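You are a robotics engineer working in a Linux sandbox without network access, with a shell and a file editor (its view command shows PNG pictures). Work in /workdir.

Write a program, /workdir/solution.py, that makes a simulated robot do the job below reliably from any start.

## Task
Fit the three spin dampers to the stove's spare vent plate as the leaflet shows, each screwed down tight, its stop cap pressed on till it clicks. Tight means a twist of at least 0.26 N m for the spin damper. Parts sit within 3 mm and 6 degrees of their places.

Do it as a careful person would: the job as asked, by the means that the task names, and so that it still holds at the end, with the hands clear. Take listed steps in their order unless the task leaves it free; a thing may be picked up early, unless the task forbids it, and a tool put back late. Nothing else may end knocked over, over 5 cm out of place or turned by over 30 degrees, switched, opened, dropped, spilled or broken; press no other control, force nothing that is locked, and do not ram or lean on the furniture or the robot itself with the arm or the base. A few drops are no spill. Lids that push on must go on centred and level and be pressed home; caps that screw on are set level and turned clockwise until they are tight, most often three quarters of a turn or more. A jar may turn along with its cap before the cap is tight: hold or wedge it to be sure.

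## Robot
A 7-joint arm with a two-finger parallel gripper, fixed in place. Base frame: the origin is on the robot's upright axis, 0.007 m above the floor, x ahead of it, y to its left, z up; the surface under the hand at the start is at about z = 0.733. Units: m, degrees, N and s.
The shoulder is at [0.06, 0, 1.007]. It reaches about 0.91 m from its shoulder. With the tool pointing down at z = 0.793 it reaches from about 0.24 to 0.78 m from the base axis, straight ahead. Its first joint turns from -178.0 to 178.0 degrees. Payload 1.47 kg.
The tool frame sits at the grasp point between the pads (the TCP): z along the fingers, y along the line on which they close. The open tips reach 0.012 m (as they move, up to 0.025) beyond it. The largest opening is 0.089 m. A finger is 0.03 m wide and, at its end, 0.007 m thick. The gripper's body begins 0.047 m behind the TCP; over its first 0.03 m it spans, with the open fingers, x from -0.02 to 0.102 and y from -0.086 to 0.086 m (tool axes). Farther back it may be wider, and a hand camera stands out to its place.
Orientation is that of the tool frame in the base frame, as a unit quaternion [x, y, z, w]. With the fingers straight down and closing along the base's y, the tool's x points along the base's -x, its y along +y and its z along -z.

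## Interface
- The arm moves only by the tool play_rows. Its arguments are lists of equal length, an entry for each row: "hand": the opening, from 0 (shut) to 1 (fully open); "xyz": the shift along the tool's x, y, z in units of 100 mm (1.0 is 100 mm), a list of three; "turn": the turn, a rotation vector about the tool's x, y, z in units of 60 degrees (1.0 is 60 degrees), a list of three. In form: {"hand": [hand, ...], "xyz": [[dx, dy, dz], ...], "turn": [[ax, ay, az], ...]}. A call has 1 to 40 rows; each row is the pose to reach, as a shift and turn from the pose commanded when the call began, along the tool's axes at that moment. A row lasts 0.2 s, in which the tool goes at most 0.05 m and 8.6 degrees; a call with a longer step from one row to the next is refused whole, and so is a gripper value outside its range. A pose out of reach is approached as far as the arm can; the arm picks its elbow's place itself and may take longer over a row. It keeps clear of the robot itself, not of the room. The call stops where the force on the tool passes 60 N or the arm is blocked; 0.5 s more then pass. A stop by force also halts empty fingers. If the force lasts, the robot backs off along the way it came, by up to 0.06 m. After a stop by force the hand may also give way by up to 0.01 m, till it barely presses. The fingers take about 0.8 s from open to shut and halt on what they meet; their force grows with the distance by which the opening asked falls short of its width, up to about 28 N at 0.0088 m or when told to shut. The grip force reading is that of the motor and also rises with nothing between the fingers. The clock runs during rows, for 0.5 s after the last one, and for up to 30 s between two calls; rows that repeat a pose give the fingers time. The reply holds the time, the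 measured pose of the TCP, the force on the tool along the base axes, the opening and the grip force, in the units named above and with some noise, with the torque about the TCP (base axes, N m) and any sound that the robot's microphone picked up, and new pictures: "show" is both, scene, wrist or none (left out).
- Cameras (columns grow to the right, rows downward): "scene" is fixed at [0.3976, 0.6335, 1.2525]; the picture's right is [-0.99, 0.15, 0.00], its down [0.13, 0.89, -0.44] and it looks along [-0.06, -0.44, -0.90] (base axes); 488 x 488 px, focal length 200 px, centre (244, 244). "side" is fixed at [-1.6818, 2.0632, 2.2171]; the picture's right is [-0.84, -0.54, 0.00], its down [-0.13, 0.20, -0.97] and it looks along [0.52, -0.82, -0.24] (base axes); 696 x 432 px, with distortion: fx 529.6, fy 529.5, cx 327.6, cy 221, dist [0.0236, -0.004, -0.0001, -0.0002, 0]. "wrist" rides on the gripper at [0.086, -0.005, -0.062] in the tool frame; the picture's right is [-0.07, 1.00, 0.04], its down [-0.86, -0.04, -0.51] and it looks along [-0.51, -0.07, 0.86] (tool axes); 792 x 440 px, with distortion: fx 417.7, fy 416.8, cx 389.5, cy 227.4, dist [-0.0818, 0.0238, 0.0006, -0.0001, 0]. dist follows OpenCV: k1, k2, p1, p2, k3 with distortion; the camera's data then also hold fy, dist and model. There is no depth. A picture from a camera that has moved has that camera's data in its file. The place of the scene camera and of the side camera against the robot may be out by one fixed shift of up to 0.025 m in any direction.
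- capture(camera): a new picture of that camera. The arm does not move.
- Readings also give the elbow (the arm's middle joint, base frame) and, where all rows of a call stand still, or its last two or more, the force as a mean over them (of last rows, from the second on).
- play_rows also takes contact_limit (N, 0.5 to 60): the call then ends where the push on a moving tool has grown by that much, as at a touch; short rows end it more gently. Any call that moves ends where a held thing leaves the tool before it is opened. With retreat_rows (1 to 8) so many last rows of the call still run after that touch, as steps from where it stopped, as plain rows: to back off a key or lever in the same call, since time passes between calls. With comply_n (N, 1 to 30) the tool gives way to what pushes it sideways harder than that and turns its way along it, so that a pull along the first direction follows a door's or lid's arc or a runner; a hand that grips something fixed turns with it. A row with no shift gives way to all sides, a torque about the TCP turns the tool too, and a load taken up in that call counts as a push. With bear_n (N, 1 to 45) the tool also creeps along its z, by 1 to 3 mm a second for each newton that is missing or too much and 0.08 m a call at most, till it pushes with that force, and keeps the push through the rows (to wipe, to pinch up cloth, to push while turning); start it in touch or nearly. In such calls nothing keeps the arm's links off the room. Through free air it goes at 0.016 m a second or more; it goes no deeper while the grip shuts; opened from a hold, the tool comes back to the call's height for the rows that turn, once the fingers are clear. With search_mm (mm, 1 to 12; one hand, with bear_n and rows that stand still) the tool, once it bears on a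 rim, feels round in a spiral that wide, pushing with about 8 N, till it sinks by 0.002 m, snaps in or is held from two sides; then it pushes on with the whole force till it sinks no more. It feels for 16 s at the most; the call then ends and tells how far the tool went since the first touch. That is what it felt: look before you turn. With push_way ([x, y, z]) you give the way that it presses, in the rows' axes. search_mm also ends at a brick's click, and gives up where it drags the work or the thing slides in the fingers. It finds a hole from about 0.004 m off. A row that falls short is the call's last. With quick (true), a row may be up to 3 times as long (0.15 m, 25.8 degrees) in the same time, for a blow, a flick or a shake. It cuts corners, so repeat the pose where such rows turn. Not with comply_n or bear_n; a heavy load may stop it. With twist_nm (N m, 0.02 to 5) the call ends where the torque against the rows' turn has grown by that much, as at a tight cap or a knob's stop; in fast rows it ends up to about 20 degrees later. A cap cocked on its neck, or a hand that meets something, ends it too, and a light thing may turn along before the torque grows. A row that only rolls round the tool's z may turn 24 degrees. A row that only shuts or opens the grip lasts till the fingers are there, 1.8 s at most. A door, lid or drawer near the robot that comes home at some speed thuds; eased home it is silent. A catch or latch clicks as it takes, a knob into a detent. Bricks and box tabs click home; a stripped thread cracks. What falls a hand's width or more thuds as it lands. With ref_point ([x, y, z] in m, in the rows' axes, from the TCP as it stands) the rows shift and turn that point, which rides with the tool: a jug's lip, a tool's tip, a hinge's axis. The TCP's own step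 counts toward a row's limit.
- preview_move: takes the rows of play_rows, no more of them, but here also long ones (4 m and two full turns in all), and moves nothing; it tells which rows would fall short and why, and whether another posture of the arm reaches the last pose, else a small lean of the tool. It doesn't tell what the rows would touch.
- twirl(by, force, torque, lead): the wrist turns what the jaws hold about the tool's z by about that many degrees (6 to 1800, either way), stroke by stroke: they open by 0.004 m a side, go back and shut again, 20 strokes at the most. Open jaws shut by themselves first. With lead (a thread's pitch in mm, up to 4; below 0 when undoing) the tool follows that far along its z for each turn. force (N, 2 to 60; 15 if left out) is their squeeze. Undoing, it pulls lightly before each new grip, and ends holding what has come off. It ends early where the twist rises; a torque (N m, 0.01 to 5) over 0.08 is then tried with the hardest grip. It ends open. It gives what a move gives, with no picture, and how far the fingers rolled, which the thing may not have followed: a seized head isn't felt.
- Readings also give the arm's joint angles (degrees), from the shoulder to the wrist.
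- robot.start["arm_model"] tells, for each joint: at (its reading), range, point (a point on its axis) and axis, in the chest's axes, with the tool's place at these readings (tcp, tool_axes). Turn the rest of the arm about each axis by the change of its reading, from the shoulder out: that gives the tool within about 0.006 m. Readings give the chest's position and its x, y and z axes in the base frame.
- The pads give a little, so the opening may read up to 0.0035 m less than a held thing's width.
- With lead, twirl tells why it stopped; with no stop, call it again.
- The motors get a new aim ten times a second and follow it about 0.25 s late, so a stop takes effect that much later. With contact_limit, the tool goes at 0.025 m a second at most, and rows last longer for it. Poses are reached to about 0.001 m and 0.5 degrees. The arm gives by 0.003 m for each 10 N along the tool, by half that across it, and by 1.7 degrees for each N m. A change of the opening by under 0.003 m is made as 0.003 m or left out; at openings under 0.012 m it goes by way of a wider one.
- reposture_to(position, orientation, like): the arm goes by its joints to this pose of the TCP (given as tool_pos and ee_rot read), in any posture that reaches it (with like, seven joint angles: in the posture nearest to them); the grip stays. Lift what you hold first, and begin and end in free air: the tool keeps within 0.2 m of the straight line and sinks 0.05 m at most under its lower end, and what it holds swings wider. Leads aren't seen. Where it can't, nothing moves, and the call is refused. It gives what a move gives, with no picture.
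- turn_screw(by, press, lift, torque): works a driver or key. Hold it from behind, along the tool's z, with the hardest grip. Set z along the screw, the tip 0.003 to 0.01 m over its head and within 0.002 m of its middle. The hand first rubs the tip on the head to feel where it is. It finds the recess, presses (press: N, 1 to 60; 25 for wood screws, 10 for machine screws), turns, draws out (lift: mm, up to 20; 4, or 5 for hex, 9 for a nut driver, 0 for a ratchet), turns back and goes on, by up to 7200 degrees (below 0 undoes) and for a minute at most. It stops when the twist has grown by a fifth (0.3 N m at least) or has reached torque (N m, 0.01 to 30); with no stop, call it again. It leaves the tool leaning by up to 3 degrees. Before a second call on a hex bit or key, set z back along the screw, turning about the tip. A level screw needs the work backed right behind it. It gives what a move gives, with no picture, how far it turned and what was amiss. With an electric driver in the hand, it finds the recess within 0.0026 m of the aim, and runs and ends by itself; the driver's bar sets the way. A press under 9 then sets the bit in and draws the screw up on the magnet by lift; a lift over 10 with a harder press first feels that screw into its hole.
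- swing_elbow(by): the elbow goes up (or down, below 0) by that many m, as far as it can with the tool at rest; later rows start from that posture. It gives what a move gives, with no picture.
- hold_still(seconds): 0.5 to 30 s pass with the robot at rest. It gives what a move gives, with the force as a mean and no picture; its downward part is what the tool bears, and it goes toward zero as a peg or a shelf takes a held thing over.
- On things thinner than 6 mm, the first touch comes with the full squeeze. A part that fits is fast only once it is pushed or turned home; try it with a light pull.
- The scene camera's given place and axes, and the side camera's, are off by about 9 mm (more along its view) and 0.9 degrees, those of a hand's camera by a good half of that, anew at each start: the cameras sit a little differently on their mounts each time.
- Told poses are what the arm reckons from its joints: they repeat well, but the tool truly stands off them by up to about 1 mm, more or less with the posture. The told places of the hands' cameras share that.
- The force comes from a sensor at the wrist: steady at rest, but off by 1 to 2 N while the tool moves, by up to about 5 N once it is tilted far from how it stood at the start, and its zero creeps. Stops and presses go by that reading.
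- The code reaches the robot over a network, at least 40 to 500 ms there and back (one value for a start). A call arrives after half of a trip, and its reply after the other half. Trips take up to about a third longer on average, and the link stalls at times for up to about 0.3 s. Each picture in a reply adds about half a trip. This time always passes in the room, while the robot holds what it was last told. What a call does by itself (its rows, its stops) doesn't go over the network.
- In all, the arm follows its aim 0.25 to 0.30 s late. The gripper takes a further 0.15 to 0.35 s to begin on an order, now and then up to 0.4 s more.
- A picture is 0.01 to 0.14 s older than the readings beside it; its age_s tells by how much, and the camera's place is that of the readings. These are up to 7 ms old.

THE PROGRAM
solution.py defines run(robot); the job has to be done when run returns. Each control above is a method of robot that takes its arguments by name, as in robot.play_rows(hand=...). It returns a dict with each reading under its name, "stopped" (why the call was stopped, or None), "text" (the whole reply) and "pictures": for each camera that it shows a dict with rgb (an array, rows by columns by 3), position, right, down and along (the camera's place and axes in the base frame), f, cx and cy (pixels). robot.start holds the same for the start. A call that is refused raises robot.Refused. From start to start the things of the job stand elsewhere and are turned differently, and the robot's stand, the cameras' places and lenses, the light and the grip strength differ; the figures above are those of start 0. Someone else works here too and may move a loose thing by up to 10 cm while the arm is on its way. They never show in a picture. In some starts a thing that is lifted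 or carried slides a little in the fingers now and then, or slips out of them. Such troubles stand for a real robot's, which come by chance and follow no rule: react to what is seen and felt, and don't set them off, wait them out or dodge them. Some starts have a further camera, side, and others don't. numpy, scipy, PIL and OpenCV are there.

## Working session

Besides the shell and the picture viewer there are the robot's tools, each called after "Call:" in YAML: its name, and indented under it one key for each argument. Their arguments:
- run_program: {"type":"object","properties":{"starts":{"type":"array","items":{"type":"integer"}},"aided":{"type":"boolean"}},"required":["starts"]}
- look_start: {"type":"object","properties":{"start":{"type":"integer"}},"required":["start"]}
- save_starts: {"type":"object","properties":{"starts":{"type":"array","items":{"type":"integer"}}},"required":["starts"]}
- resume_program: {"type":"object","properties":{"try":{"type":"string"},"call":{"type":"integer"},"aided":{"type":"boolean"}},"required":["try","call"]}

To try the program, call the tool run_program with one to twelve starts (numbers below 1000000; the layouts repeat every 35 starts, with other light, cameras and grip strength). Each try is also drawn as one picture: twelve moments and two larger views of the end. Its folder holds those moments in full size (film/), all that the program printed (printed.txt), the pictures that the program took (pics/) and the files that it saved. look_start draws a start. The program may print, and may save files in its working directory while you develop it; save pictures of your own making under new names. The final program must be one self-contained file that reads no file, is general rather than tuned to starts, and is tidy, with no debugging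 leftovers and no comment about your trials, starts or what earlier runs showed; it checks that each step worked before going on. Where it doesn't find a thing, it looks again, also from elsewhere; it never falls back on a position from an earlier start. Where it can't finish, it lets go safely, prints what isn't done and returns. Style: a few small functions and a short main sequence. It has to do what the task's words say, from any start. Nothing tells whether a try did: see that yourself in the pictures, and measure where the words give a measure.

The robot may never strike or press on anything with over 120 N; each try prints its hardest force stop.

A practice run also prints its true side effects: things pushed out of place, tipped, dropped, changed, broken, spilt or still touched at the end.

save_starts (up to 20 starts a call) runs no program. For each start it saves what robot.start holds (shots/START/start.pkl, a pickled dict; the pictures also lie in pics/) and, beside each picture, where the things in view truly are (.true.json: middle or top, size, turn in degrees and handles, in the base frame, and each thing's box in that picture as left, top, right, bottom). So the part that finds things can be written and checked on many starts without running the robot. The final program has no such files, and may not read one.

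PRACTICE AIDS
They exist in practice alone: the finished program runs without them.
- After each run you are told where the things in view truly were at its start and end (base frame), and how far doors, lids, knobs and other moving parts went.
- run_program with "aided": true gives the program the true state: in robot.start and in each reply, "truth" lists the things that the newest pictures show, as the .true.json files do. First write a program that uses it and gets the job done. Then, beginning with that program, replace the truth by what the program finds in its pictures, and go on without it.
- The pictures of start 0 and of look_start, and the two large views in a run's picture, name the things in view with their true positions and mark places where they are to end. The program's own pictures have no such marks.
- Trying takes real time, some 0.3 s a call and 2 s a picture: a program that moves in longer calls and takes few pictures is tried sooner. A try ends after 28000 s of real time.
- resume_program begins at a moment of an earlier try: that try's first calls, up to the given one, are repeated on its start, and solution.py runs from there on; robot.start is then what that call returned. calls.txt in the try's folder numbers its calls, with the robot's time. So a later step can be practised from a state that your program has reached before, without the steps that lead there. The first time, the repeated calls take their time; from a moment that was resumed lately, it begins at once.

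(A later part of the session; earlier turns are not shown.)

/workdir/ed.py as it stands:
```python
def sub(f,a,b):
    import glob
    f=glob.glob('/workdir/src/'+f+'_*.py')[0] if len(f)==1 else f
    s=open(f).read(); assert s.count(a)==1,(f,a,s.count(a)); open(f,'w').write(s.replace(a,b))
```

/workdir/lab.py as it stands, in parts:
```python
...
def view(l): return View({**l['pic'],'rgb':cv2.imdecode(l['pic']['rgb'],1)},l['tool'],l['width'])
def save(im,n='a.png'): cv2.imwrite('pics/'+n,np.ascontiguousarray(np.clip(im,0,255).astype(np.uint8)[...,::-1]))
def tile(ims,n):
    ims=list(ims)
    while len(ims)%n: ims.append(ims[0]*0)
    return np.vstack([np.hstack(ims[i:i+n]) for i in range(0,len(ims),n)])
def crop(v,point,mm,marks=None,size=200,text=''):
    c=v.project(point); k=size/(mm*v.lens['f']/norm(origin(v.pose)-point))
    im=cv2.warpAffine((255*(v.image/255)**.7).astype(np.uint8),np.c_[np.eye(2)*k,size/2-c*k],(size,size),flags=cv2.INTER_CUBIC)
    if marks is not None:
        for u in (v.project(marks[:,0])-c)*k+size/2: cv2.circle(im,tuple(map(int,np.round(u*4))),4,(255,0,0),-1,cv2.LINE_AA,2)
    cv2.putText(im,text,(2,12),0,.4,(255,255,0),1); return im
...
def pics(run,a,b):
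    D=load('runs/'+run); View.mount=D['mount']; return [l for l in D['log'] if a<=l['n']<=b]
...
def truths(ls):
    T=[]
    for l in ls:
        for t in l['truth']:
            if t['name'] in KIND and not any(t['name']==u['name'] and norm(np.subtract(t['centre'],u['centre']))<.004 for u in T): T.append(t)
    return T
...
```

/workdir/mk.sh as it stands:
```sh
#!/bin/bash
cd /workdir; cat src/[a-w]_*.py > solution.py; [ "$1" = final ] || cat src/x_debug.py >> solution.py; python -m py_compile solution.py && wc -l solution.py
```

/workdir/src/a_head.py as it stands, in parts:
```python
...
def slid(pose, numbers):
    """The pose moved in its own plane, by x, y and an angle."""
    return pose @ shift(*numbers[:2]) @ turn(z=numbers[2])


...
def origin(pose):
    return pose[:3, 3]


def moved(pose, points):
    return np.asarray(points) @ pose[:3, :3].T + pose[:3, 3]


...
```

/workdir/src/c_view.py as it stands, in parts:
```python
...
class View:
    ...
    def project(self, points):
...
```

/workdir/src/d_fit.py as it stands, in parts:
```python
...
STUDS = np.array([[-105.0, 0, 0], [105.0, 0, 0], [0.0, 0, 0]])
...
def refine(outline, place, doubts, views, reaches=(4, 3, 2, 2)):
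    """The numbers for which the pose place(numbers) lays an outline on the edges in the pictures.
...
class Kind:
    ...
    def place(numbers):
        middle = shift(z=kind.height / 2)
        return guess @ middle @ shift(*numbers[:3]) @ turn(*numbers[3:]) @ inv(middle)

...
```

```bash
cd /workdir && python - <<'E'
from ed import sub
sub('e','''        poses = [slid(guess, refine(outline, partial(slid, guess), [3, 3, 2], views, (8, 4, 2, 2))) for guess in guesses]
''','''        places = [partial(slid, guess) for guess in guesses]
        poses = [place(refine(outline, place, [3, 3, 2], views, (8, 4, 2, 2))) for place in places]
''')
sub('e','''        return (moved(inv(self.table_edge), point)[1] > 3
                and norm(moved(inv(self.plate), point)[:2] - STUDS[:, :2], axis=1).min() > from_studs
                and all(norm((point - part.middle)[:2]) > part.kind.radius * self.scale + 2 for part in self.loose))
''','''        on_table = moved(inv(self.table_edge), point)[1] > 3
        off_studs = norm(moved(inv(self.plate), point)[:2] - STUDS[:, :2], axis=1).min() > from_studs
        taken = any(norm((point - part.middle)[:2]) < part.kind.radius * self.scale + 2 for part in self.loose)
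        return on_table and off_studs and not taken
''')
sub('g','''is tight at {bench.twists[stud]:.2f} N m, and its stop cap has clicked on.''','''is tight at {bench.twists[stud]:.2f} N m and its cap has clicked on.''')
E
./mk.sh final; cat t_surv2.py; cat t_chain.py | head -50
```

```text
1394 solution.py
exec(open('lab.py').read())
import sys
if os.environ.get('BAR'): exec(open('src/c_view.py').read().split('def dark_spots')[1].join(['def dark_spots','']).replace('3.8',os.environ['BAR']))
for run in sorted(sum((glob.glob('runs/'+r+'*') for r in sys.argv[2:]),[])):
    run=run[5:]; b,D=bench_of(run); L=D['log']; seen=[]
    for g in wide_groups(L):
        T=truths([L[i] for i in g]); key=sorted(tuple(np.round(t['centre'],2)) for t in T)
        if key in seen or len(seen)>=int(sys.argv[1]): continue
        seen.append(key); b.plate=next(l['plate'] for l in L[g[-1]+1:]+L[::-1] if l['plate'] is not None)
        b.fitted=[(KIND[t['name']],on_stud(b,t)) for t in T if on_stud(b,t) is not None]; T=[t for t in T if on_stud(b,t) is None]
        for k in (SCREEN,COLLAR):
            if any(f[0] is DAMPER for f in b.fitted): b.fitted=[f for f in b.fitted if f[0] is not k]+[(k,i) for i in range(3)]
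        b.find_parts([view(L[i]) for i in g]); C=lambda t:np.multiply(t['centre'],1000)
        miss=[(t['name'].split()[1],t['tilt'],round(e)) for t in T for e in [min([norm((C(t)-f.middle)[:2]) for f in b.loose if f.kind.name==t['name']]+[999])] if e>4]
        false=[(f.kind.name.split()[1],np.round(moved(inv(b.board),f.middle)).tolist(),round(f.agreement,2)) for f in b.loose if min([norm((C(t)-f.middle)[:2]) for t in T if f.kind.name==t['name']]+[999])>8]
        print(run,L[g[0]]['n'],len(T),'miss',miss,'false',false,'low',{k.name.split()[1]:round(min([f.agreement for f in b.loose if f.kind is k]+[9]),2) for k in KIND.values() if any(f.kind is k for f in b.loose)} if len(seen)==1 else '',flush=True)
exec(open('lab.py').read())
import sys
b,D=bench_of(sys.argv[1]); L=D['log']; b.plate=L[-1]['plate']; b.find_parts([view(L[i]) for i in wide_groups(L)[0]]); base=[p for p in b.loose if p.kind is DAMPER]
def lay(kind,xy,R,z=0):
    P=shift(*xy[:2],0)@R@scaled(b.scale)@shift(z=-kind.height/2); return Part(kind,shift(z=b.board[2,3]+z-moved(P,kind.rims)[:,2].min())@P)
def chain(part):
    o=[]
    for _ in range(4):
        b.loose=base+[part]; g=choose_grip(b,part)
        if g is None: return o+['NONE']
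        if g.ready: return o
        r=choose_rest(b,g,part); P=rigid(r@g.held); t=tilt(P); k=part.kind; o.append('%d/%d>%d'%(slant(g.tool),g.pitch,t))
        if t<k.rights_itself or k is COLLAR and t>139: return o
        part=lay(k,Part(k,r@g.held).middle,turn(z=heading(P[:3,2]))@turn(y=180 if t>170 else 90))
    return o+['LOOP']
for kind,t in eval(sys.argv[2]):
    print(kind.name,t,*[' '.join(chain(lay(kind,moved(b.board,[0,-y,0]),turn(z=heading(b.board[:3,1])+w)@turn(y=t),z)))+' |' for y,z in ((70,0),(b.board_half[1]+kind.radius+12,-11.5)) for w in ((0,60,120,170,180) if t<180 else (0,))],flush=True)
```

```bash
cd /workdir && sed -i 's/g=choose_grip(b,part)/g=choose_grip(b,part,True) or choose_grip(b,part,False)/' t_chain.py && time python t_surv2.py 1 022_start53 022_start38 && time python t_chain.py 022_start53 "[(CAP,90),(CAP,180)]"; ./mk.sh
```

```text
022_start38 26 12 miss [] false [] low {'screen': np.float64(0.81), 'collar': np.float64(0.73), 'damper': np.float64(0.63), 'cap': np.float64(0.82)}
022_start53 25 12 miss [] false [] low {'screen': np.float64(0.72), 'collar': np.float64(0.87), 'damper': np.float64(0.69), 'cap': np.float64(0.6)}
stop cap 90 0/0>90 59/-15>14 | 5/70>15 | 59/-15>14 | 49/-20>20 | 54/-15>20 | 14/55>20 | 0/0>89 9/65>14 | 59/-15>14 | 0/0>90 59/-15>14 | 9/65>14 |
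stop cap 180 9/60>110 9/65>14 | 10/60>110 9/65>14 |
1471 solution.py
real	0m24.090s
user	0m24.024s
sys	0m0.395s

real	1m16.212s
user	1m16.205s
sys	0m0.260s
```

Call:
run_program:
  starts: [4,6,10,11,13,14,19,21]
  aided: true

```text
start 4: the program ran to its end; ended at 1763 s after 872 calls; force stops 0; side effects: none; picture: runs/023_start4/film.png
truly, at the start (base frame, m): vent plate middle [0.38, 0.486, 0.8], turned -39.0 degrees; spark screen middle [0.487, 0.239, 0.761], turned 116.0 degrees; brass collar middle [0.416, 0.234, 0.749], turned -114.0 degrees; spark screen middle [0.573, 0.33, 0.761], turned 32.0 degrees; spark screen middle [0.654, 0.242, 0.761], turned 43.0 degrees; brass collar middle [0.327, 0.352, 0.76], turned -146.0 degrees; spin damper middle [0.054, 0.559, 0.772], turned 160.0 degrees; stop cap middle [0.319, 0.425, 0.764], turned 67.0 degrees; spin damper middle [0.211, 0.647, 0.772], turned -50.0 degrees; spin damper middle [0.063, 0.715, 0.768], turned 14.0 degrees; stop cap middle [0.459, 0.299, 0.764], turned 126.0 degrees; damper parts board middle [0.356, 0.456, 0.749], turned -39.0 degrees
truly, at the end (base frame, m): vent plate middle [0.38, 0.486, 0.8], turned -40.0 degrees; spark screen middle [0.464, 0.416, 0.788], turned -107.0 degrees; spark screen middle [0.296, 0.556, 0.788], turned 104.0 degrees; spark screen middle [0.38, 0.486, 0.788], turned 154.0 degrees; spin damper middle [0.464, 0.416, 0.807], turned 12.0 degrees; stop cap middle [0.38, 0.486, 0.844], turned -21.0 degrees; spin damper middle [0.296, 0.556, 0.807], turned -26.0 degrees; spin damper middle [0.38, 0.486, 0.807], turned -67.0 degrees; stop cap middle [0.296, 0.556, 0.844], turned 132.0 degrees; damper parts board middle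 [0.356, 0.456, 0.749], turned -39.0 degrees; damper leaflet middle [0.456, 0.741, 0.876], turned -37.0 degrees
truly, parts that move: brown mailer front wall turns from 90 (shut) to 0 (open) degrees: 0 at the start, 0 to 0 on the way, 0 at the end; brown mailer left outer wall turns from 90 (shut) to 0 (open) degrees: -0 at the start, -0 to -0 on the way, -0 at the end; brown mailer right inner wall turns from 90 (shut) to 0 (open) degrees: 0 at the start, 0 to 0 on the way, 0 at the end; brown mailer left inner wall turns from 90 (shut) to 0 (open) degrees: -0 at the start, -0 to -0 on the way, -0 at the end; brown mailer right outer wall turns from 90 (shut) to 0 (open) degrees: -0 at the start, -0 to -0 on the way, -0 at the end; brown mailer back wall turns from 90 (shut) to 0 (open) degrees: -0 at the start, -0 to -0 on the way, -0 at the end; brown mailer lid turns from 90 (shut) to 0 (open) degrees: -0 at the start, -0 to -0 on the way, -0 at the end
Done: damper 1 is tight at 0.41 N m and its cap has clicked on.
Done: damper 2 is tight at 0.41 N m and its cap has clicked on.
Done: damper 3 is tight at 0.44 N m and its cap has clicked on.
fitted 12 []

start 6: the program ran to its end; ended at 2191 s after 998 calls; force stops 0; side effects: none; picture: runs/023_start6/film.png
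truly, at the start (base frame, m): vent plate middle [0.549, 0.401, 0.792], turned -60.0 degrees; spark screen middle [0.578, 0.16, 0.755], turned -42.0 degrees; spark screen middle [0.707, 0.239, 0.755], turned -134.0 degrees; brass collar middle [0.373, 0.429, 0.755], turned 28.0 degrees; spark screen middle [0.703, 0.075, 0.755], turned -153.0 degrees; brass collar middle [0.483, 0.342, 0.755], turned 41.0 degrees; spin damper middle [0.304, 0.544, 0.766], turned -140.0 degrees; stop cap middle [0.467, 0.317, 0.758], turned 143.0 degrees; spin damper middle [0.4, 0.605, 0.766], turned 116.0 degrees; stop cap middle [0.501, 0.266, 0.758], turned 87.0 degrees; spin damper middle [0.225, 0.66, 0.766], turned -35.0 degrees; stop cap middle [0.371, 0.365, 0.747], turned -152.0 degrees
truly, at the end (base frame, m): vent plate middle [0.551, 0.402, 0.792], turned -60.0 degrees; spark screen middle [0.602, 0.313, 0.781], turned 47.0 degrees; spark screen middle [0.501, 0.491, 0.781], turned -95.0 degrees; spark screen middle [0.552, 0.402, 0.781], turned -25.0 degrees; spin damper middle [0.551, 0.402, 0.798], turned -12.0 degrees; stop cap middle [0.5, 0.491, 0.833], turned 89.0 degrees; spin damper middle [0.602, 0.313, 0.798], turned -111.0 degrees; stop cap middle [0.602, 0.313, 0.833], turned -113.0 degrees; spin damper middle [0.5, 0.491, 0.798], turned -62.0 degrees; stop cap middle [0.551, 0.402, 0.833], turned -83.0 degrees; damper parts board middle [0.514, 0.403, 0.744], turned -50.0 degrees; damper leaflet middle [0.694, 0.649, 0.871], turned -49.0 degrees
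truly, parts that move: brown mailer front wall turns from 90 (shut) to 0 (open) degrees: 0 at the start, 0 to 0 on the way, 0 at the end; brown mailer left front ear turns from 90 (shut) to 0 (open) degrees: -0 at the start, -0 to -0 on the way, -0 at the end; brown mailer left outer wall turns from 90 (shut) to 0 (open) degrees: -0 at the start, -0 to -0 on the way, -0 at the end; brown mailer right inner wall turns from 90 (shut) to 0 (open) degrees: 0 at the start, 0 to 0 on the way, 0 at the end; brown mailer right outer wall turns from 90 (shut) to 0 (open) degrees: -0 at the start, -0 to -0 on the way, -0 at the end; brown mailer left inner wall turns from 90 (shut) to 0 (open) degrees: 0 at the start, 0 to 0 on the way, 0 at the end; brown mailer right front ear turns from 90 (shut) to 0 (open) degrees: -0 at the start, -0 to -0 on the way, -0 at the end; brown mailer back wall turns from 90 (shut) to 0 (open) degrees: -0 at the start, -0 to -0 on the way, -0 at the end
Done: damper 1 is tight at 0.41 N m and its cap has clicked on.
Done: damper 2 is tight at 0.41 N m and its cap has clicked on.
Done: damper 3 is tight at 0.37 N m and its cap has clicked on.
fitted 12 ['a brass collar is not where it see', 'a brass collar is not where it see', 'a brass collar is not where it see', 'a brass collar is not where it see', 'a brass collar is not where it see', 'the hand met something on its way']

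start 10: the program ran to its end; ended at 2031 s after 929 calls; force stops 0; side effects: none; picture: runs/023_start10/film.png
truly, at the start (base frame, m): vent plate middle [0.474, 0.534, 0.795], turned -45.0 degrees; spark screen middle [0.7, 0.269, 0.755], turned -124.0 degrees; brass collar middle [0.237, 0.684, 0.754], turned 23.0 degrees; spark screen middle [0.665, 0.374, 0.755], turned 39.0 degrees; brass collar middle [0.391, 0.469, 0.754], turned -48.0 degrees; spark screen middle [0.62, 0.195, 0.755], turned -128.0 degrees; brass collar middle [0.417, 0.397, 0.754], turned -109.0 degrees; spin damper middle [0.248, 0.572, 0.766], turned 34.0 degrees; stop cap middle [0.375, 0.43, 0.758], turned 135.0 degrees; spin damper middle [0.287, 0.737, 0.766], turned -75.0 degrees; stop cap middle [0.326, 0.492, 0.758], turned -170.0 degrees; spin damper middle [0.16, 0.72, 0.766], turned 112.0 degrees; stop cap middle [0.486, 0.324, 0.758], turned 138.0 degrees
truly, at the end (base frame, m): vent plate middle [0.475, 0.535, 0.795], turned -45.0 degrees; spark screen middle [0.553, 0.456, 0.782], turned -94.0 degrees; spark screen middle [0.396, 0.615, 0.782], turned 10.0 degrees; spark screen middle [0.475, 0.535, 0.782], turned 173.0 degrees; spin damper middle [0.553, 0.455, 0.801], turned 92.0 degrees; stop cap middle [0.475, 0.535, 0.84], turned 77.0 degrees; spin damper middle [0.475, 0.535, 0.801], turned 132.0 degrees; stop cap middle [0.553, 0.455, 0.84], turned -45.0 degrees; spin damper middle [0.396, 0.614, 0.801], turned -39.0 degrees; stop cap middle [0.396, 0.614, 0.84], turned 33.0 degrees; damper parts board middle [0.447, 0.507, 0.743], turned -45.0 degrees; damper leaflet middle [0.703, 0.645, 0.87], turned -37.0 degrees
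Done: damper 1 is tight at 0.81 N m and its cap has clicked on.
Done: damper 2 is tight at 0.56 N m and its cap has clicked on.
Done: damper 3 is tight at 0.74 N m and its cap has clicked on.
fitted 12 ['the spark screen has been moved']

start 11: the program ran to its end; ended at 1823 s after 865 calls; force stops 0; side effects: none; picture: runs/023_start11/film.png
truly, at the start (base frame, m): vent plate middle [0.509, 0.363, 0.807], turned -44.0 degrees; spark screen middle [0.611, 0.063, 0.767], turned 148.0 degrees; brass collar middle [0.313, 0.279, 0.755], turned -45.0 degrees; spark screen middle [0.703, 0.203, 0.767], turned 155.0 degrees; brass collar middle [0.444, 0.249, 0.766], turned -14.0 degrees; spark screen middle [0.769, 0.137, 0.767], turned 119.0 degrees; brass collar middle [0.378, 0.355, 0.766], turned -1.0 degrees; spin damper middle [0.228, 0.389, 0.775], turned -132.0 degrees; stop cap middle [0.361, 0.281, 0.759], turned 113.0 degrees; spin damper middle [0.336, 0.527, 0.778], turned -165.0 degrees; stop cap middle [0.479, 0.237, 0.77], turned -33.0 degrees; spin damper middle [0.23, 0.604, 0.778], turned 58.0 degrees; stop cap middle [0.4, 0.228, 0.759], turned -146.0 degrees
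truly, at the end (base frame, m): vent plate middle [0.51, 0.363, 0.807], turned -44.0 degrees; spin damper middle [0.51, 0.363, 0.814], turned 21.0 degrees; stop cap middle [0.51, 0.363, 0.853], turned -179.0 degrees; spin damper middle [0.429, 0.442, 0.814], turned -118.0 degrees; stop cap middle [0.429, 0.442, 0.853], turned -72.0 degrees; spin damper middle [0.59, 0.284, 0.814], turned -170.0 degrees; stop cap middle [0.59, 0.284, 0.853], turned -90.0 degrees; damper parts board middle [0.482, 0.335, 0.755], turned -44.0 degrees; damper leaflet middle [0.675, 0.524, 0.882], turned -32.0 degrees
Done: damper 1 is tight at 0.45 N m and its cap has clicked on.
Done: damper 2 is tight at 0.44 N m and its cap has clicked on.
Done: damper 3 is tight at 0.44 N m and its cap has clicked on.
fitted 12 ['the brass collar has been moved']

start 13: the program ran to its end; ended at 1969 s after 841 calls; force stops 0; side effects: none; picture: runs/023_start13/film.png
truly, at the start (base frame, m): vent plate middle [0.312, 0.479, 0.798], turned -39.0 degrees; spark screen middle [0.588, 0.262, 0.761], turned 86.0 degrees; spark screen middle [0.504, 0.3, 0.761], turned -119.0 degrees; brass collar middle [0.144, 0.455, 0.76], turned -25.0 degrees; spark screen middle [0.462, 0.182, 0.761], turned 39.0 degrees; brass collar middle [0.215, 0.388, 0.76], turned -113.0 degrees; spin damper middle [-0.022, 0.533, 0.769], turned -57.0 degrees; stop cap middle [0.26, 0.39, 0.764], turned -18.0 degrees; spin damper middle [0.148, 0.638, 0.772], turned 50.0 degrees; stop cap middle [0.294, 0.338, 0.764], turned 161.0 degrees; spin damper middle [0.055, 0.66, 0.772], turned -114.0 degrees; stop cap middle [0.304, 0.265, 0.752], turned 24.0 degrees; damper parts board middle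 [0.281, 0.451, 0.75], turned -38.0 degrees
truly, at the end (base frame, m): vent plate middle [0.313, 0.479, 0.798], turned -39.0 degrees; spark screen middle [0.393, 0.414, 0.786], turned 148.0 degrees; spark screen middle [0.313, 0.479, 0.786], turned -25.0 degrees; spark screen middle [0.233, 0.544, 0.786], turned -27.0 degrees; spin damper middle [0.313, 0.479, 0.804], turned -111.0 degrees; stop cap middle [0.233, 0.544, 0.839], turned -31.0 degrees; spin damper middle [0.233, 0.544, 0.804], turned 109.0 degrees; stop cap middle [0.392, 0.414, 0.839], turned -59.0 degrees; spin damper middle [0.392, 0.414, 0.804], turned 148.0 degrees; stop cap middle [0.313, 0.479, 0.839], turned 113.0 degrees; damper parts board middle [0.281, 0.452, 0.75], turned -38.0 degrees; damper leaflet middle [0.421, 0.711, 0.876], turned -40.0 degrees
truly, parts that move: brown mailer front wall turns from 90 (shut) to 0 (open) degrees: 0 at the start, 0 to 0 on the way, 0 at the end; brown mailer right outer wall turns from 90 (shut) to 0 (open) degrees: -0 at the start, -0 to -0 on the way, -0 at the end; brown mailer right inner wall turns from 90 (shut) to 0 (open) degrees: 0 at the start, 0 to 0 on the way, 0 at the end; brown mailer right front ear turns from 90 (shut) to 0 (open) degrees: -0 at the start, -0 to -0 on the way, -0 at the end; brown mailer left outer wall turns from 90 (shut) to 0 (open) degrees: -0 at the start, -0 to -0 on the way, -0 at the end; brown mailer back wall turns from 90 (shut) to 0 (open) degrees: -0 at the start, -0 to -0 on the way, -0 at the end; brown mailer left inner wall turns from 90 (shut) to 0 (open) degrees: 0 at the start, 0 to 0 on the way, 0 at the end; brown mailer left front ear turns from 90 (shut) to 0 (open) degrees: -0 at the start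, -0 to -0 on the way, -0 at the end
Done: damper 1 is tight at 0.42 N m and its cap has clicked on.
Done: damper 2 is tight at 0.52 N m and its cap has clicked on.
Done: damper 3 is tight at 0.74 N m and its cap has clicked on.
fitted 12 []

start 14: the program ran to its end; ended at 2214 s after 898 calls; force stops 0; side effects: none; picture: runs/023_start14/film.png
truly, at the start (base frame, m): vent plate middle [0.417, 0.388, 0.789], turned -39.0 degrees; spark screen middle [0.545, 0.077, 0.748], turned -160.0 degrees; spark screen middle [0.586, 0.247, 0.751], turned 61.0 degrees; brass collar middle [0.325, 0.284, 0.751], turned 34.0 degrees; spark screen middle [0.691, 0.137, 0.75], turned -77.0 degrees; brass collar middle [0.389, 0.304, 0.751], turned 34.0 degrees; spin damper middle [0.11, 0.458, 0.762], turned -150.0 degrees; stop cap middle [0.358, 0.296, 0.754], turned 64.0 degrees; spin damper middle [0.255, 0.549, 0.762], turned 119.0 degrees; stop cap middle [0.402, 0.267, 0.754], turned -95.0 degrees; spin damper middle [0.17, 0.654, 0.759], turned 15.0 degrees; stop cap middle [0.476, 0.128, 0.743], turned 57.0 degrees; damper parts board middle [0.394, 0.359, 0.74], turned -39.0 degrees
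truly, at the end (base frame, m): vent plate middle [0.418, 0.388, 0.789], turned -39.0 degrees; spin damper middle [0.5, 0.321, 0.795], turned 3.0 degrees; stop cap middle [0.5, 0.321, 0.832], turned -113.0 degrees; spin damper middle [0.337, 0.455, 0.795], turned 55.0 degrees; stop cap middle [0.418, 0.388, 0.832], turned -48.0 degrees; spin damper middle [0.418, 0.388, 0.795], turned 105.0 degrees; stop cap middle [0.337, 0.455, 0.832], turned -6.0 degrees; damper parts board middle [0.394, 0.359, 0.74], turned -39.0 degrees; damper leaflet middle [0.495, 0.624, 0.867], turned -40.0 degrees
Done: damper 1 is tight at 0.51 N m and its cap has clicked on.
Done: damper 2 is tight at 0.62 N m and its cap has clicked on.
Done: damper 3 is tight at 0.55 N m and its cap has clicked on.
fitted 12 []

start 19: the program ran to its end; ended at 2576 s after 1073 calls; force stops 0; side effects: none; picture: runs/023_start19/film.png
truly, at the start (base frame, m): vent plate middle [0.531, 0.374, 0.791], turned -47.0 degrees; spark screen middle [0.586, 0.065, 0.748], turned 60.0 degrees; brass collar middle [0.328, 0.418, 0.752], turned 11.0 degrees; spark screen middle [0.713, 0.213, 0.753], turned 52.0 degrees; brass collar middle [0.395, 0.343, 0.752], turned -76.0 degrees; spark screen middle [0.789, 0.12, 0.753], turned -107.0 degrees; brass collar middle [0.429, 0.271, 0.741], turned 42.0 degrees; spin damper middle [0.312, 0.506, 0.764], turned 119.0 degrees; stop cap middle [0.508, 0.232, 0.756], turned -54.0 degrees; spin damper middle [0.408, 0.556, 0.764], turned 132.0 degrees; stop cap middle [0.449, 0.304, 0.756], turned 117.0 degrees; spin damper middle [0.267, 0.627, 0.764], turned 58.0 degrees; stop cap middle [0.495, 0.197, 0.744], turned 106.0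 degrees
truly, at the end (base frame, m): vent plate middle [0.531, 0.374, 0.791], turned -48.0 degrees; spark screen middle [0.603, 0.294, 0.779], turned 153.0 degrees; spark screen middle [0.459, 0.452, 0.779], turned 125.0 degrees; spark screen middle [0.531, 0.373, 0.779], turned -153.0 degrees; spin damper middle [0.459, 0.453, 0.797], turned -153.0 degrees; stop cap middle [0.604, 0.295, 0.834], turned 118.0 degrees; spin damper middle [0.604, 0.295, 0.797], turned -113.0 degrees; stop cap middle [0.459, 0.453, 0.834], turned 128.0 degrees; spin damper middle [0.531, 0.374, 0.797], turned 108.0 degrees; stop cap middle [0.531, 0.374, 0.834], turned -54.0 degrees; damper parts board middle [0.514, 0.357, 0.741], turned -50.0 degrees; damper leaflet middle [0.711, 0.606, 0.868], turned -50.0 degrees
truly, parts that move: brown mailer left front ear turns from 90 (shut) to 0 (open) degrees: -0 at the start, -0 to -0 on the way, -0 at the end; brown mailer front wall turns from 90 (shut) to 0 (open) degrees: 0 at the start, 0 to 0 on the way, 0 at the end; brown mailer left outer wall turns from 90 (shut) to 0 (open) degrees: -0 at the start, -0 to -0 on the way, -0 at the end; brown mailer left inner wall turns from 90 (shut) to 0 (open) degrees: -0 at the start, -0 to -0 on the way, -0 at the end; brown mailer back wall turns from 90 (shut) to 0 (open) degrees: -0 at the start, -0 to -0 on the way, -0 at the end
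Done: damper 1 is tight at 0.77 N m and its cap has clicked on.
Done: damper 2 is tight at 0.72 N m and its cap has clicked on.
Done: damper 3 is tight at 0.72 N m and its cap has clicked on.
fitted 12 ['the spark screen has been moved', 'the part slipped out of the finger', 'the part slipped out of the finger', 'the part slipped out of the finger']

start 21: the program ran to its end; ended at 2076 s after 946 calls; force stops 0; side effects: dp bell2 was dropped, not set down; picture: runs/023_start21/film.png
truly, at the start (base frame, m): vent plate middle [0.456, 0.455, 0.791], turned -49.0 degrees; spark screen middle [0.549, 0.136, 0.753], turned 97.0 degrees; spark screen middle [0.608, 0.294, 0.753], turned 148.0 degrees; brass collar middle [0.398, 0.383, 0.752], turned -81.0 degrees; spark screen middle [0.708, 0.188, 0.753], turned -132.0 degrees; spin damper middle [0.162, 0.58, 0.764], turned -25.0 degrees; stop cap middle [0.338, 0.374, 0.756], turned 83.0 degrees; spin damper middle [0.312, 0.652, 0.764], turned 7.0 degrees; stop cap middle [0.384, 0.332, 0.756], turned 147.0 degrees; spin damper middle [0.223, 0.7, 0.764], turned 94.0 degrees; stop cap middle [0.446, 0.256, 0.756], turned 77.0 degrees; damper parts board middle [0.427, 0.43, 0.741], turned -49.0 degrees
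truly, at the end (base frame, m): vent plate middle [0.457, 0.454, 0.791], turned -49.0 degrees; spark screen middle [0.528, 0.373, 0.779], turned 159.0 degrees; spark screen middle [0.388, 0.536, 0.779], turned 141.0 degrees; spark screen middle [0.458, 0.454, 0.779], turned -17.0 degrees; brass collar middle [0.458, 0.454, 0.79], turned -36.0 degrees; spin damper middle [0.388, 0.535, 0.798], turned -164.0 degrees; stop cap middle [0.338, 0.374, 0.756], turned 83.0 degrees; spin damper middle [0.527, 0.373, 0.798], turned -124.0 degrees; stop cap middle [0.388, 0.535, 0.836], turned -32.0 degrees; spin damper middle [0.251, 0.659, 0.764], turned 85.0 degrees; stop cap middle [0.527, 0.373, 0.834], turned 164.0 degrees; damper parts board middle [0.427, 0.43, 0.741], turned -49.0 degrees; damper leaflet middle [0.687, 0.538, 0.868], turned -45.0 degrees
truly, parts that move: brown mailer right outer wall turns from 90 (shut) to 0 (open) degrees: -0 at the start, -0 to -0 on the way, -0 at the end; brown mailer front wall turns from 90 (shut) to 0 (open) degrees: 0 at the start, 0 to 0 on the way, 0 at the end; brown mailer right inner wall turns from 90 (shut) to 0 (open) degrees: 0 at the start, 0 to 0 on the way, 0 at the end; brown mailer left outer wall turns from 90 (shut) to 0 (open) degrees: -0 at the start, -0 to -0 on the way, -0 at the end; brown mailer left front ear turns from 90 (shut) to 0 (open) degrees: -0 at the start, -0 to -0 on the way, -0 at the end; brown mailer left inner wall turns from 90 (shut) to 0 (open) degrees: 0 at the start, 0 to 0 on the way, 0 at the end
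Not done: one stud's spin damper and all that goes over it, because no loose spin damper is to be seen.
Done: damper 1 is tight at 0.63 N m and its cap has clicked on.
Done: damper 2 is tight at 0.55 N m and its cap has clicked on.
fitted 10 ['the part slipped out of the finger', 'a spin damper is not where it seem', 'a spin damper is not where it seem', 'a spin damper is not where it seem', 'no loose spin damper is to be seen', 'a spin damper is not where it seem']
```

```bash
cd /workdir; python lg.py 023; cat lab.py; grep -n "left the tool" runs/023_start21/log.txt | cut -c1-220
```

```text
start4 206 bear; 412 lean10; 790 bear 
start6 strays; 156 !a brass collar not there; 165 !a brass collar not there; 205 !hand met something on its way; 249 bear; 305 lean15; 704 bear; 920 bear {'!a brass collar is not wh': 5}
start10 51 !spark screen has been moved; 308 lean15; 495 bear 
start11 165 !brass collar has been moved; 746 bear; 841 bear 
start13 288 bear; 564 bear; 566 search 
start14 762 bear 
start19 80 lean5; 111 !spark screen has been moved; 486 !part slipped out of fingers; 924 !part slipped out of fingers; 955 lean90; 968 thud stopped in row ; 1002 lean30 {'!part slipped out of fing': 3}
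start21 281 !part slipped out of fingers; strays; 312 !a spin damper not there; strays; 634 !a spin damper not there; 683 !no loose spin damper is to be seen; 732 !no loose spin damper is to be seen; 839 bear; 841 search; 877 !stop cap has been moved {'strays': 6, '!a spin damper is not whe': 5, '!no loose spin damper is ': 4}
import pickle,time,glob,os
exec(''.join(open(f).read() for f in sorted(glob.glob('src/[a-w]_*.py'))))
np.set_printoptions(suppress=True,precision=1,linewidth=200)
SETS=sorted(glob.glob('runs/01[34]_start*'),key=lambda p:int(p.split('start')[1]))
KIND={k.name:k for k in (SCREEN,COLLAR,DAMPER,CAP)}
def load(p): return pickle.load(open(p+'/data.pkl','rb'))
def view(l): return View({**l['pic'],'rgb':cv2.imdecode(l['pic']['rgb'],1)},l['tool'],l['width'])
def save(im,n='a.png'): cv2.imwrite('pics/'+n,np.ascontiguousarray(np.clip(im,0,255).astype(np.uint8)[...,::-1]))
def tile(ims,n):
    ims=list(ims)
    while len(ims)%n: ims.append(ims[0]*0)
    return np.vstack([np.hstack(ims[i:i+n]) for i in range(0,len(ims),n)])
def crop(v,point,mm,marks=None,size=200,text=''):
    c=v.project(point); k=size/(mm*v.lens['f']/norm(origin(v.pose)-point))
    im=cv2.warpAffine((255*(v.image/255)**.7).astype(np.uint8),np.c_[np.eye(2)*k,size/2-c*k],(size,size),flags=cv2.INTER_CUBIC)
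    if marks is not None:
        for u in (v.project(marks[:,0])-c)*k+size/2: cv2.circle(im,tuple(map(int,np.round(u*4))),4,(255,0,0),-1,cv2.LINE_AA,2)
    cv2.putText(im,text,(2,12),0,.4,(255,255,0),1); return im
def S(s): return np.diag([s,s,s,1])
def thing(T,n): return [t for t in T if t['name']==n]
def cal(p):
    plate,s,View.mount=pickle.load(open(p+'/cal.pkl','rb')); return plate,s
def pics(run,a,b):
    D=load('runs/'+run); View.mount=D['mount']; return [l for l in D['log'] if a<=l['n']<=b]
def bench_of(run,n=None):
    D=load('runs/'+run); View.mount=D['mount']; b=Bench.__new__(Bench); vars(b).update(D['bench']); b.loose=[]; b.fitted=[]; b.grip=None; b.tried=[]; b.mistaken=[]
    class R: start={**D['start'],'pictures':{'wrist':{**D['log'][0]['pic'],'rgb':np.zeros((440,792,3))}}}
    b.arm=Arm(R); b.arm.free_height=b.board[2,3]+170; return b,D
def wide_groups(L):
    G=[]
    for i,l in enumerate(L):
        if 'wide_views' not in l['tag']: continue
        if G and G[-1][-1]==i-1 and len(G[-1])<5: G[-1].append(i)
        else: G.append([i])
    return G
def truths(ls):
    T=[]
    for l in ls:
        for t in l['truth']:
            if t['name'] in KIND and not any(t['name']==u['name'] and norm(np.subtract(t['centre'],u['centre']))<.004 for u in T): T.append(t)
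    return T
def on_stud(b,t):
    d=norm(moved(inv(b.plate),np.multiply(t['centre'],1000))[:2]-STUDS[:,:2],axis=1); return int(d.argmin()) if d.min()<4 else None
323: 281  547   ~ repo  [266.9 664.4 921.4] j7 73 F [2.1 0.3 0.9] Tz -0.04 w 19.2 stopped: the held thing left the tool; the commanded pose is now the measured one
```

View /workdir/runs/023_start21/film.png

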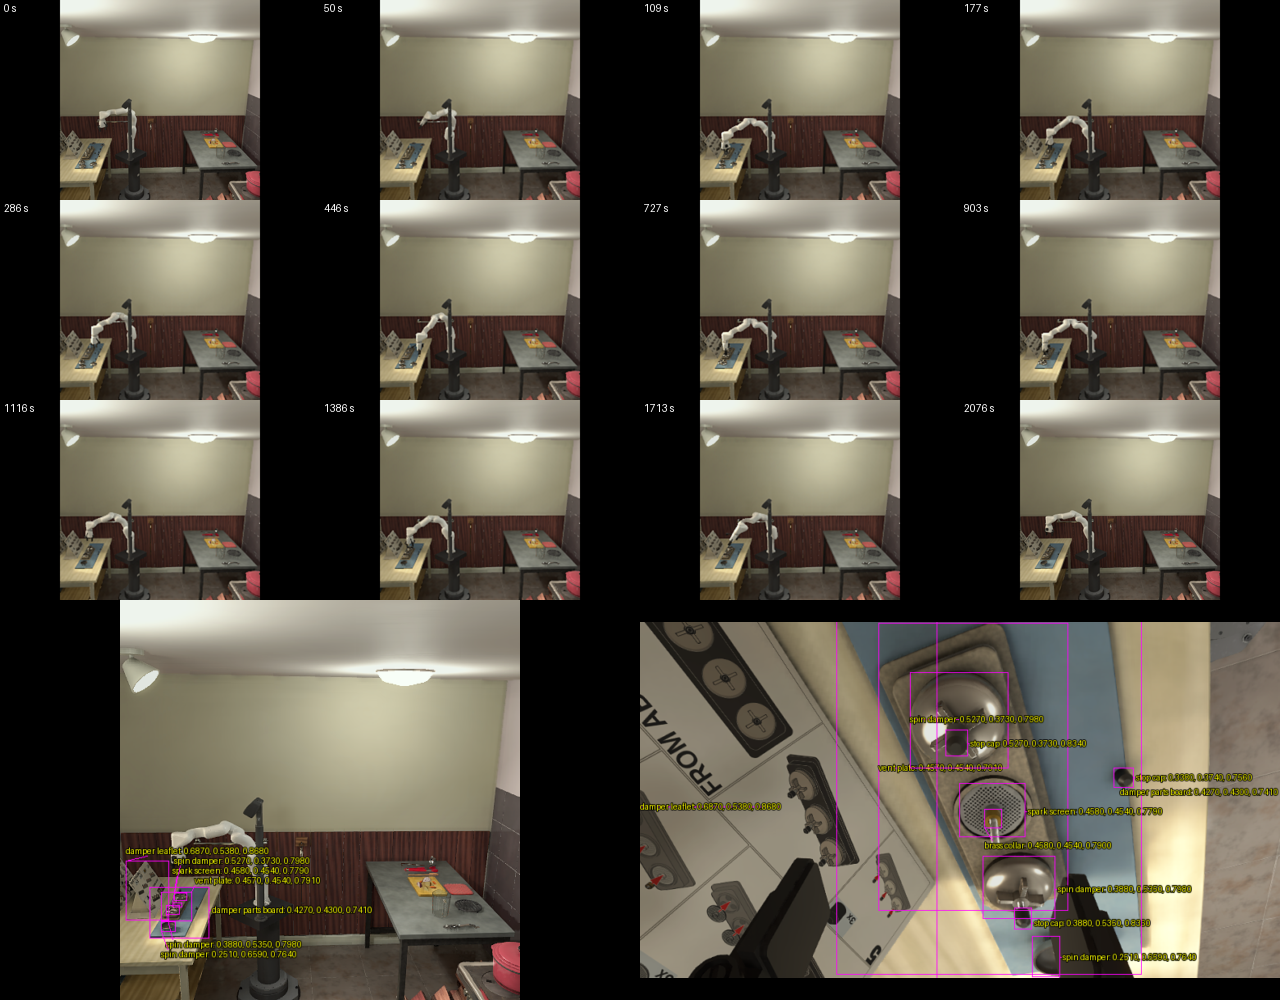

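```bash
cd /workdir && python lg.py 023 21 276 313 q | head -30; python - <<'E'
exec(open('lab.py').read())
L=pics('023_start21',282,312)
T=[t for t in truths(L) if t['name']=='spin damper']; print([(t['centre'],t['tilt']) for t in T])
c=np.array([251,659,764.]); vs=[view(l) for l in L]; vs=[v for v in vs if 30<v.project(c)[0]<760 and 30<v.project(c)[1]<410]
save(tile([crop(v,c,150,size=300) for v in vs[-6:]],3))
E
```

```text
279 >thread_on 0
281 ~ repo [266.9 664.4 921.4] j7 73 F [2.1 0.3 0.9] Tz -0.04 w 19.2 stopped: the held thing left the tool
281 !!SETBACK thread_on the part slipped out of the fingers
281 >recover
287 >fit spin damper 0 1
287 >survey
298 <follow_plate 0.347
298 plate [456.6 455.3 774.] s 1.021 mount [2.3 0.3 -16.8] [([0.456, 0.455, 0.791], -49.0)]
298 . damper@[161.9 580.2 763.2] t1 q0.70 err[-0.1 0.2 -0.8] tt0
298 . damper@[321.5 654.8 763.4] t1 q0.71 err[-0.5 0.8 -0.6] tt0
298 . cap@[384.2 331.6 755.8] t1 q0.79 err[0.2 -0.4 -0.2] tt0
298 . cap@[338.1 373.7 755.8] t1 q0.78 err[0.1 -0.3 -0.2] tt0
298 . cap@[446.3 256.1 756.1] t0 q0.80 err[0.3 0.1 0.1] tt0
298 >seen_on spin damper 0
305 <follow_plate 0.151
305 best damper@[386.4 536.3 794.4] t4 q0.46
305 <settle screen@[386.3 536.6 780.2] t0 q0.65 err[0.3 0.6 1.2] tt0
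305 <seen_on None
305 >find_strays spin damper
305 >measure spin damper [238.2 647.6 752.4] 30
312 <locate damper@[257.5 650.3 778.8] t18 q0.48 err[-1.5 -0.7 -1.2] tt24
312 !!SETBACK measure a spin damper is not where it seemed to be
312 >measure spin damper [161.9 580.2 763.2] 28.000
[([0.162, 0.58, 0.764], 0), ([0.322, 0.654, 0.764], 0), ([0.259, 0.651, 0.78], 24)]
```

View /workdir/pics/a.png

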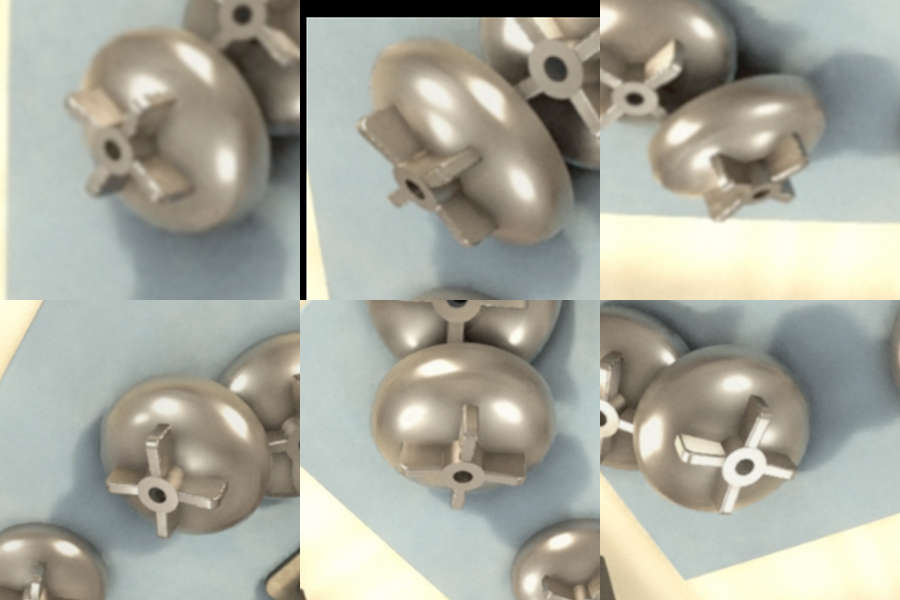

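```bash
cd /workdir && python lg.py 023 21 313 690 q | grep -E "damper|SETBACK" | grep -v "best\|seen_on" | cut -c1-130 | head -32; python - <<'E'
exec(open('lab.py').read())
L=pics('023_start21',600,690)
T=[t for t in truths(L) if t['name']=='spin damper']; print([(t['centre'],t['tilt']) for t in T])
c=np.array([251,659,764.]); vs=[(view(l),l['n']) for l in L]; vs=[(v,n) for v,n in vs if 60<v.project(c)[0]<730 and 50<v.project(c)[1]<390]
vs.sort(key=lambda e:norm(origin(e[0].pose)-c))
save(tile([crop(v,c,130,size=300,text=str(n)) for v,n in vs[:6]],3))
E
```

```text
320 <locate damper@[161.6 579.9 763.4] t0 q0.71 err[-0.4 -0.1 -0.6] tt0
320 <measure damper@[161.6 579.9 763.4] t0 q0.71 err[-0.4 -0.1 -0.6] tt0
320 >pick damper@[161.6 579.9 763.4] t0 q0.71 err[-0.4 -0.1 -0.6] tt0 grip lean0 slant0 roll15 mid[0. -0. 26.3] w55 open69 pitch0
346 >screw_down damper@[386.1 535.8 805.7] t0 q0.55 err[0.1 -0.2 -0.3] tt0 0
465 >fit spin damper 1 0
465 >find_strays spin damper
465 >measure spin damper [238.2 647.6 752.4] 30
472 <locate damper@[259.5 651.5 779.1] t24 q0.64 err[-0.5 0.5 -0.9] tt24
472 <locate damper@[322.1 654.4 763.6] t0 q0.68 err[0.1 0.4 -0.4] tt0
472 <measure damper@[259.5 651.5 779.1] t24 q0.64 err[-0.5 0.5 -0.9] tt24
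472 >measure spin damper [322.1 654.4 763.6] 28.000
484 <locate damper@[321.8 654.5 763.7] t0 q0.70 err[-0.2 0.5 -0.3] tt0
484 <locate damper@[258.5 651.6 778.7] t20 q0.57 err[-1.5 0.6 -1.3] tt24
484 <measure damper@[321.8 654.5 763.7] t0 q0.70 err[-0.2 0.5 -0.3] tt0
484 >pick damper@[321.8 654.5 763.7] t0 q0.70 err[-0.2 0.5 -0.3] tt0 grip lean0 slant0 roll-109 mid[0. -0. 26.3] w55 open69 pitch0
510 >screw_down damper@[527.3 373.8 806.] t1 q0.54 err[0.3 0.8 0.] tt0 1
627 >fit spin damper 2 0
627 >measure spin damper [258.5 651.6 778.7] 28.000
634 <locate damper@[250.4 659.7 789.7] t0 q0.45
634 !!SETBACK measure a spin damper is not where it seemed to be
637 >fit spin damper 2 1
648 . damper@[252. 662.1 750.4] t10 q0.51 err[1. 3.1 -13.6] tt180
655 >measure spin damper [252. 662.1 750.4] 28.000
662 <locate damper@[250.4 659.3 749.8] t1 q0.46 err[-0.6 0.3 -14.2] tt180
662 !!SETBACK measure a spin damper is not where it seemed to be
665 >fit spin damper 2 2
683 >find_strays spin damper
683 !!SETBACK fit no loose spin damper is to be seen
686 >fit spin damper 2 3
[([0.388, 0.535, 0.798], 0), ([0.527, 0.373, 0.798], 0), ([0.251, 0.659, 0.764], 180)]
```

View /workdir/pics/a.png

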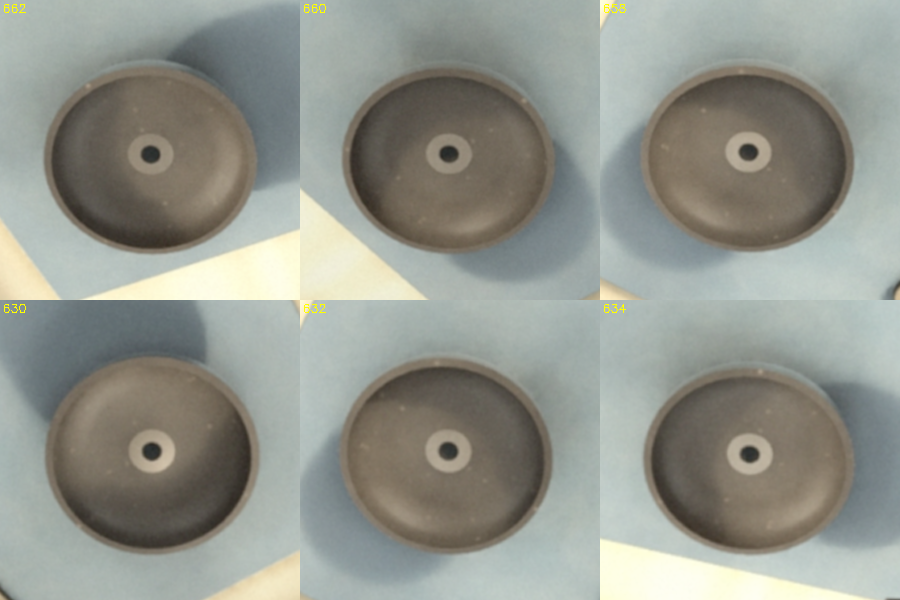

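```bash
cd /workdir
python lg.py 023 6 26 26 q | cut -c1-100 | grep -v "screen\|damper"; python lg.py 023 6 138 232 q | grep -v "damper@\|follow" | cut -c1-150 | head -50; cat src/x_drop.py
```

```text
148 plate [550.5 402.1 776.3] s 0.976 mount [3.4 5.2 -4.1] [([0.549, 0.401, 0.792], -60.0)]
148 . collar@[483.6 342.1 755.8] t1 q0.92 err[0.6 0.1 0.8] tt0
148 . cap@[373.8 430. 752.2] t177 q0.74
148 . collar@[279.8 737.2 744.5] t0 q0.75
148 . cap@[501.7 266.1 759.2] t0 q0.82 err[0.7 0.1 1.2] tt0
148 . cap@[371.9 366. 747.6] t1 q0.79 err[0.9 1. 0.6] tt0
148 >find_strays brass collar
148 >measure brass collar [563.8 139.4 744.4] 30
156 <locate collar@[564.4 162.9 758.] t85 q0.30
156 !!SETBACK measure a brass collar is not where it seemed to be
156 >measure brass collar [731. 48.2 744.4] 30
165 <locate collar@[708.8 56.1 754.6] t97 q0.43
165 !!SETBACK measure a brass collar is not where it seemed to be
165 >measure brass collar [711.3 236.4 755.9] 30
173 <locate collar@[679.9 263.9 776.8] t58 q0.19
173 !!SETBACK measure a brass collar is not where it seemed to be
173 >measure brass collar [478.2 501.1 781.9] 30
181 <locate collar@[485.2 523.5 781.1] t90 q0.44
181 !!SETBACK measure a brass collar is not where it seemed to be
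181 >measure brass collar [529.7 413.2 781.9] 30
189 <locate collar@[523. 386.1 768.5] t39 q0.47
189 !!SETBACK measure a brass collar is not where it seemed to be
189 >measure brass collar [483.6 342.1 755.8] 16.833
197 <locate collar@[484. 342.2 755.2] t1 q0.91 err[1. 0.2 0.2] tt0
197 <measure collar@[484. 342.2 755.2] t1 q0.91 err[1. 0.2 0.2] tt0
197 <choose_grip grip lean0 slant1 roll-146 mid[0. -0. 23.5] w17 open31 pitch0
197 >pick collar@[484. 342.2 755.2] t1 q0.91 err[1. 0.2 0.2] tt0 grip lean0 slant1 roll-146 mid[0. -0. 23.5] w17 open31 pitch0
205 ~ {cl: 6} [483.9 342.4 789.9] j7 -144 F [-0.1 0. 0.1] Tz -0.01 w 30.8 stopped in row 7: FORCE
205 !!SETBACK pick the hand met something on its way
205 >recover
208 >fit brass collar 0 1
208 >survey
219 plate [550.5 402.1 776.3] s 0.976 mount [3.4 5.2 -4.1] [([0.549, 0.401, 0.792], -60.0)]
219 . collar@[483.5 342.4 756.2] t1 q0.89 err[0.5 0.4 1.2] tt0
219 . collar@[373.8 429.9 755.7] t0 q0.84 err[0.8 0.9 0.7] tt0
219 . collar@[279.8 737.1 744.6] t2 q0.71
219 . cap@[501.6 266.3 759.2] t0 q0.82 err[0.6 0.3 1.2] tt0
219 . cap@[371.7 366.2 747.6] t1 q0.78 err[0.7 1.2 0.6] tt0
219 . cap@[465.6 317.5 759.1] t1 q0.83 err[0.6 0.5 1.1] tt0
219 >seen_on brass collar 0
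226 best collar@[496.8 492. 791.] t17 q0.46
226 <seen_on None
226 >measure brass collar [483.5 342.4 756.2] 16.833


_thread_on, _real_run, _fit_screw = thread_on, _run, screw_down
_rng = np.random.default_rng(); _drops = {}
def thread_on(bench, stud):
    arm, kind = bench.arm, bench.grip.kind
    if _drops.get((kind, stud), 0) < DROPS[kind.name.split()[1]]:
        _drops[kind, stud] = _drops.get((kind, stud), 0) + 1
        arm.rise(); top = over_stud(bench, stud, bench.grip.held); top[2, 3] = arm.free_height
        u = _rng.choice([0, _rng.uniform(0, 1), _rng.uniform(0.7, 1), 1]) if kind is not DAMPER else _rng.choice([0, 0.2, 1])
        p = origin(arm.pose) * (1 - u) + u * origin(top) + [*_rng.normal(0, 1.5, 2), -30 * (u == 1 and kind is not DAMPER)]
        arm.swing_to(arm.over(pointing(p, roll_of(top)), p[2])); arm.go(opening=WIDEST); arm.go(opening=0); _log('DROP', kind.name, u)
        raise Setback('drop')
    return _thread_on(bench, stud)
def screw_down(bench, part, stud): pass
def press_cap(bench, stud): pass
_seen_on = seen_on
def seen_on(bench, kind, stud):
    part = _seen_on(bench, kind, stud)
    if part: part.pose = bench.seat(kind, stud)
    return part
DAMPER = replace(DAMPER, seat=14); KINDS = (SCREEN, COLLAR, DAMPER, CAP); FREE_SEAT = {DAMPER: 14.5, CAP: 52}
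DROPS = dict(screen=2, collar=1, damper=0, cap=1); ATTEMPTS = 6
```

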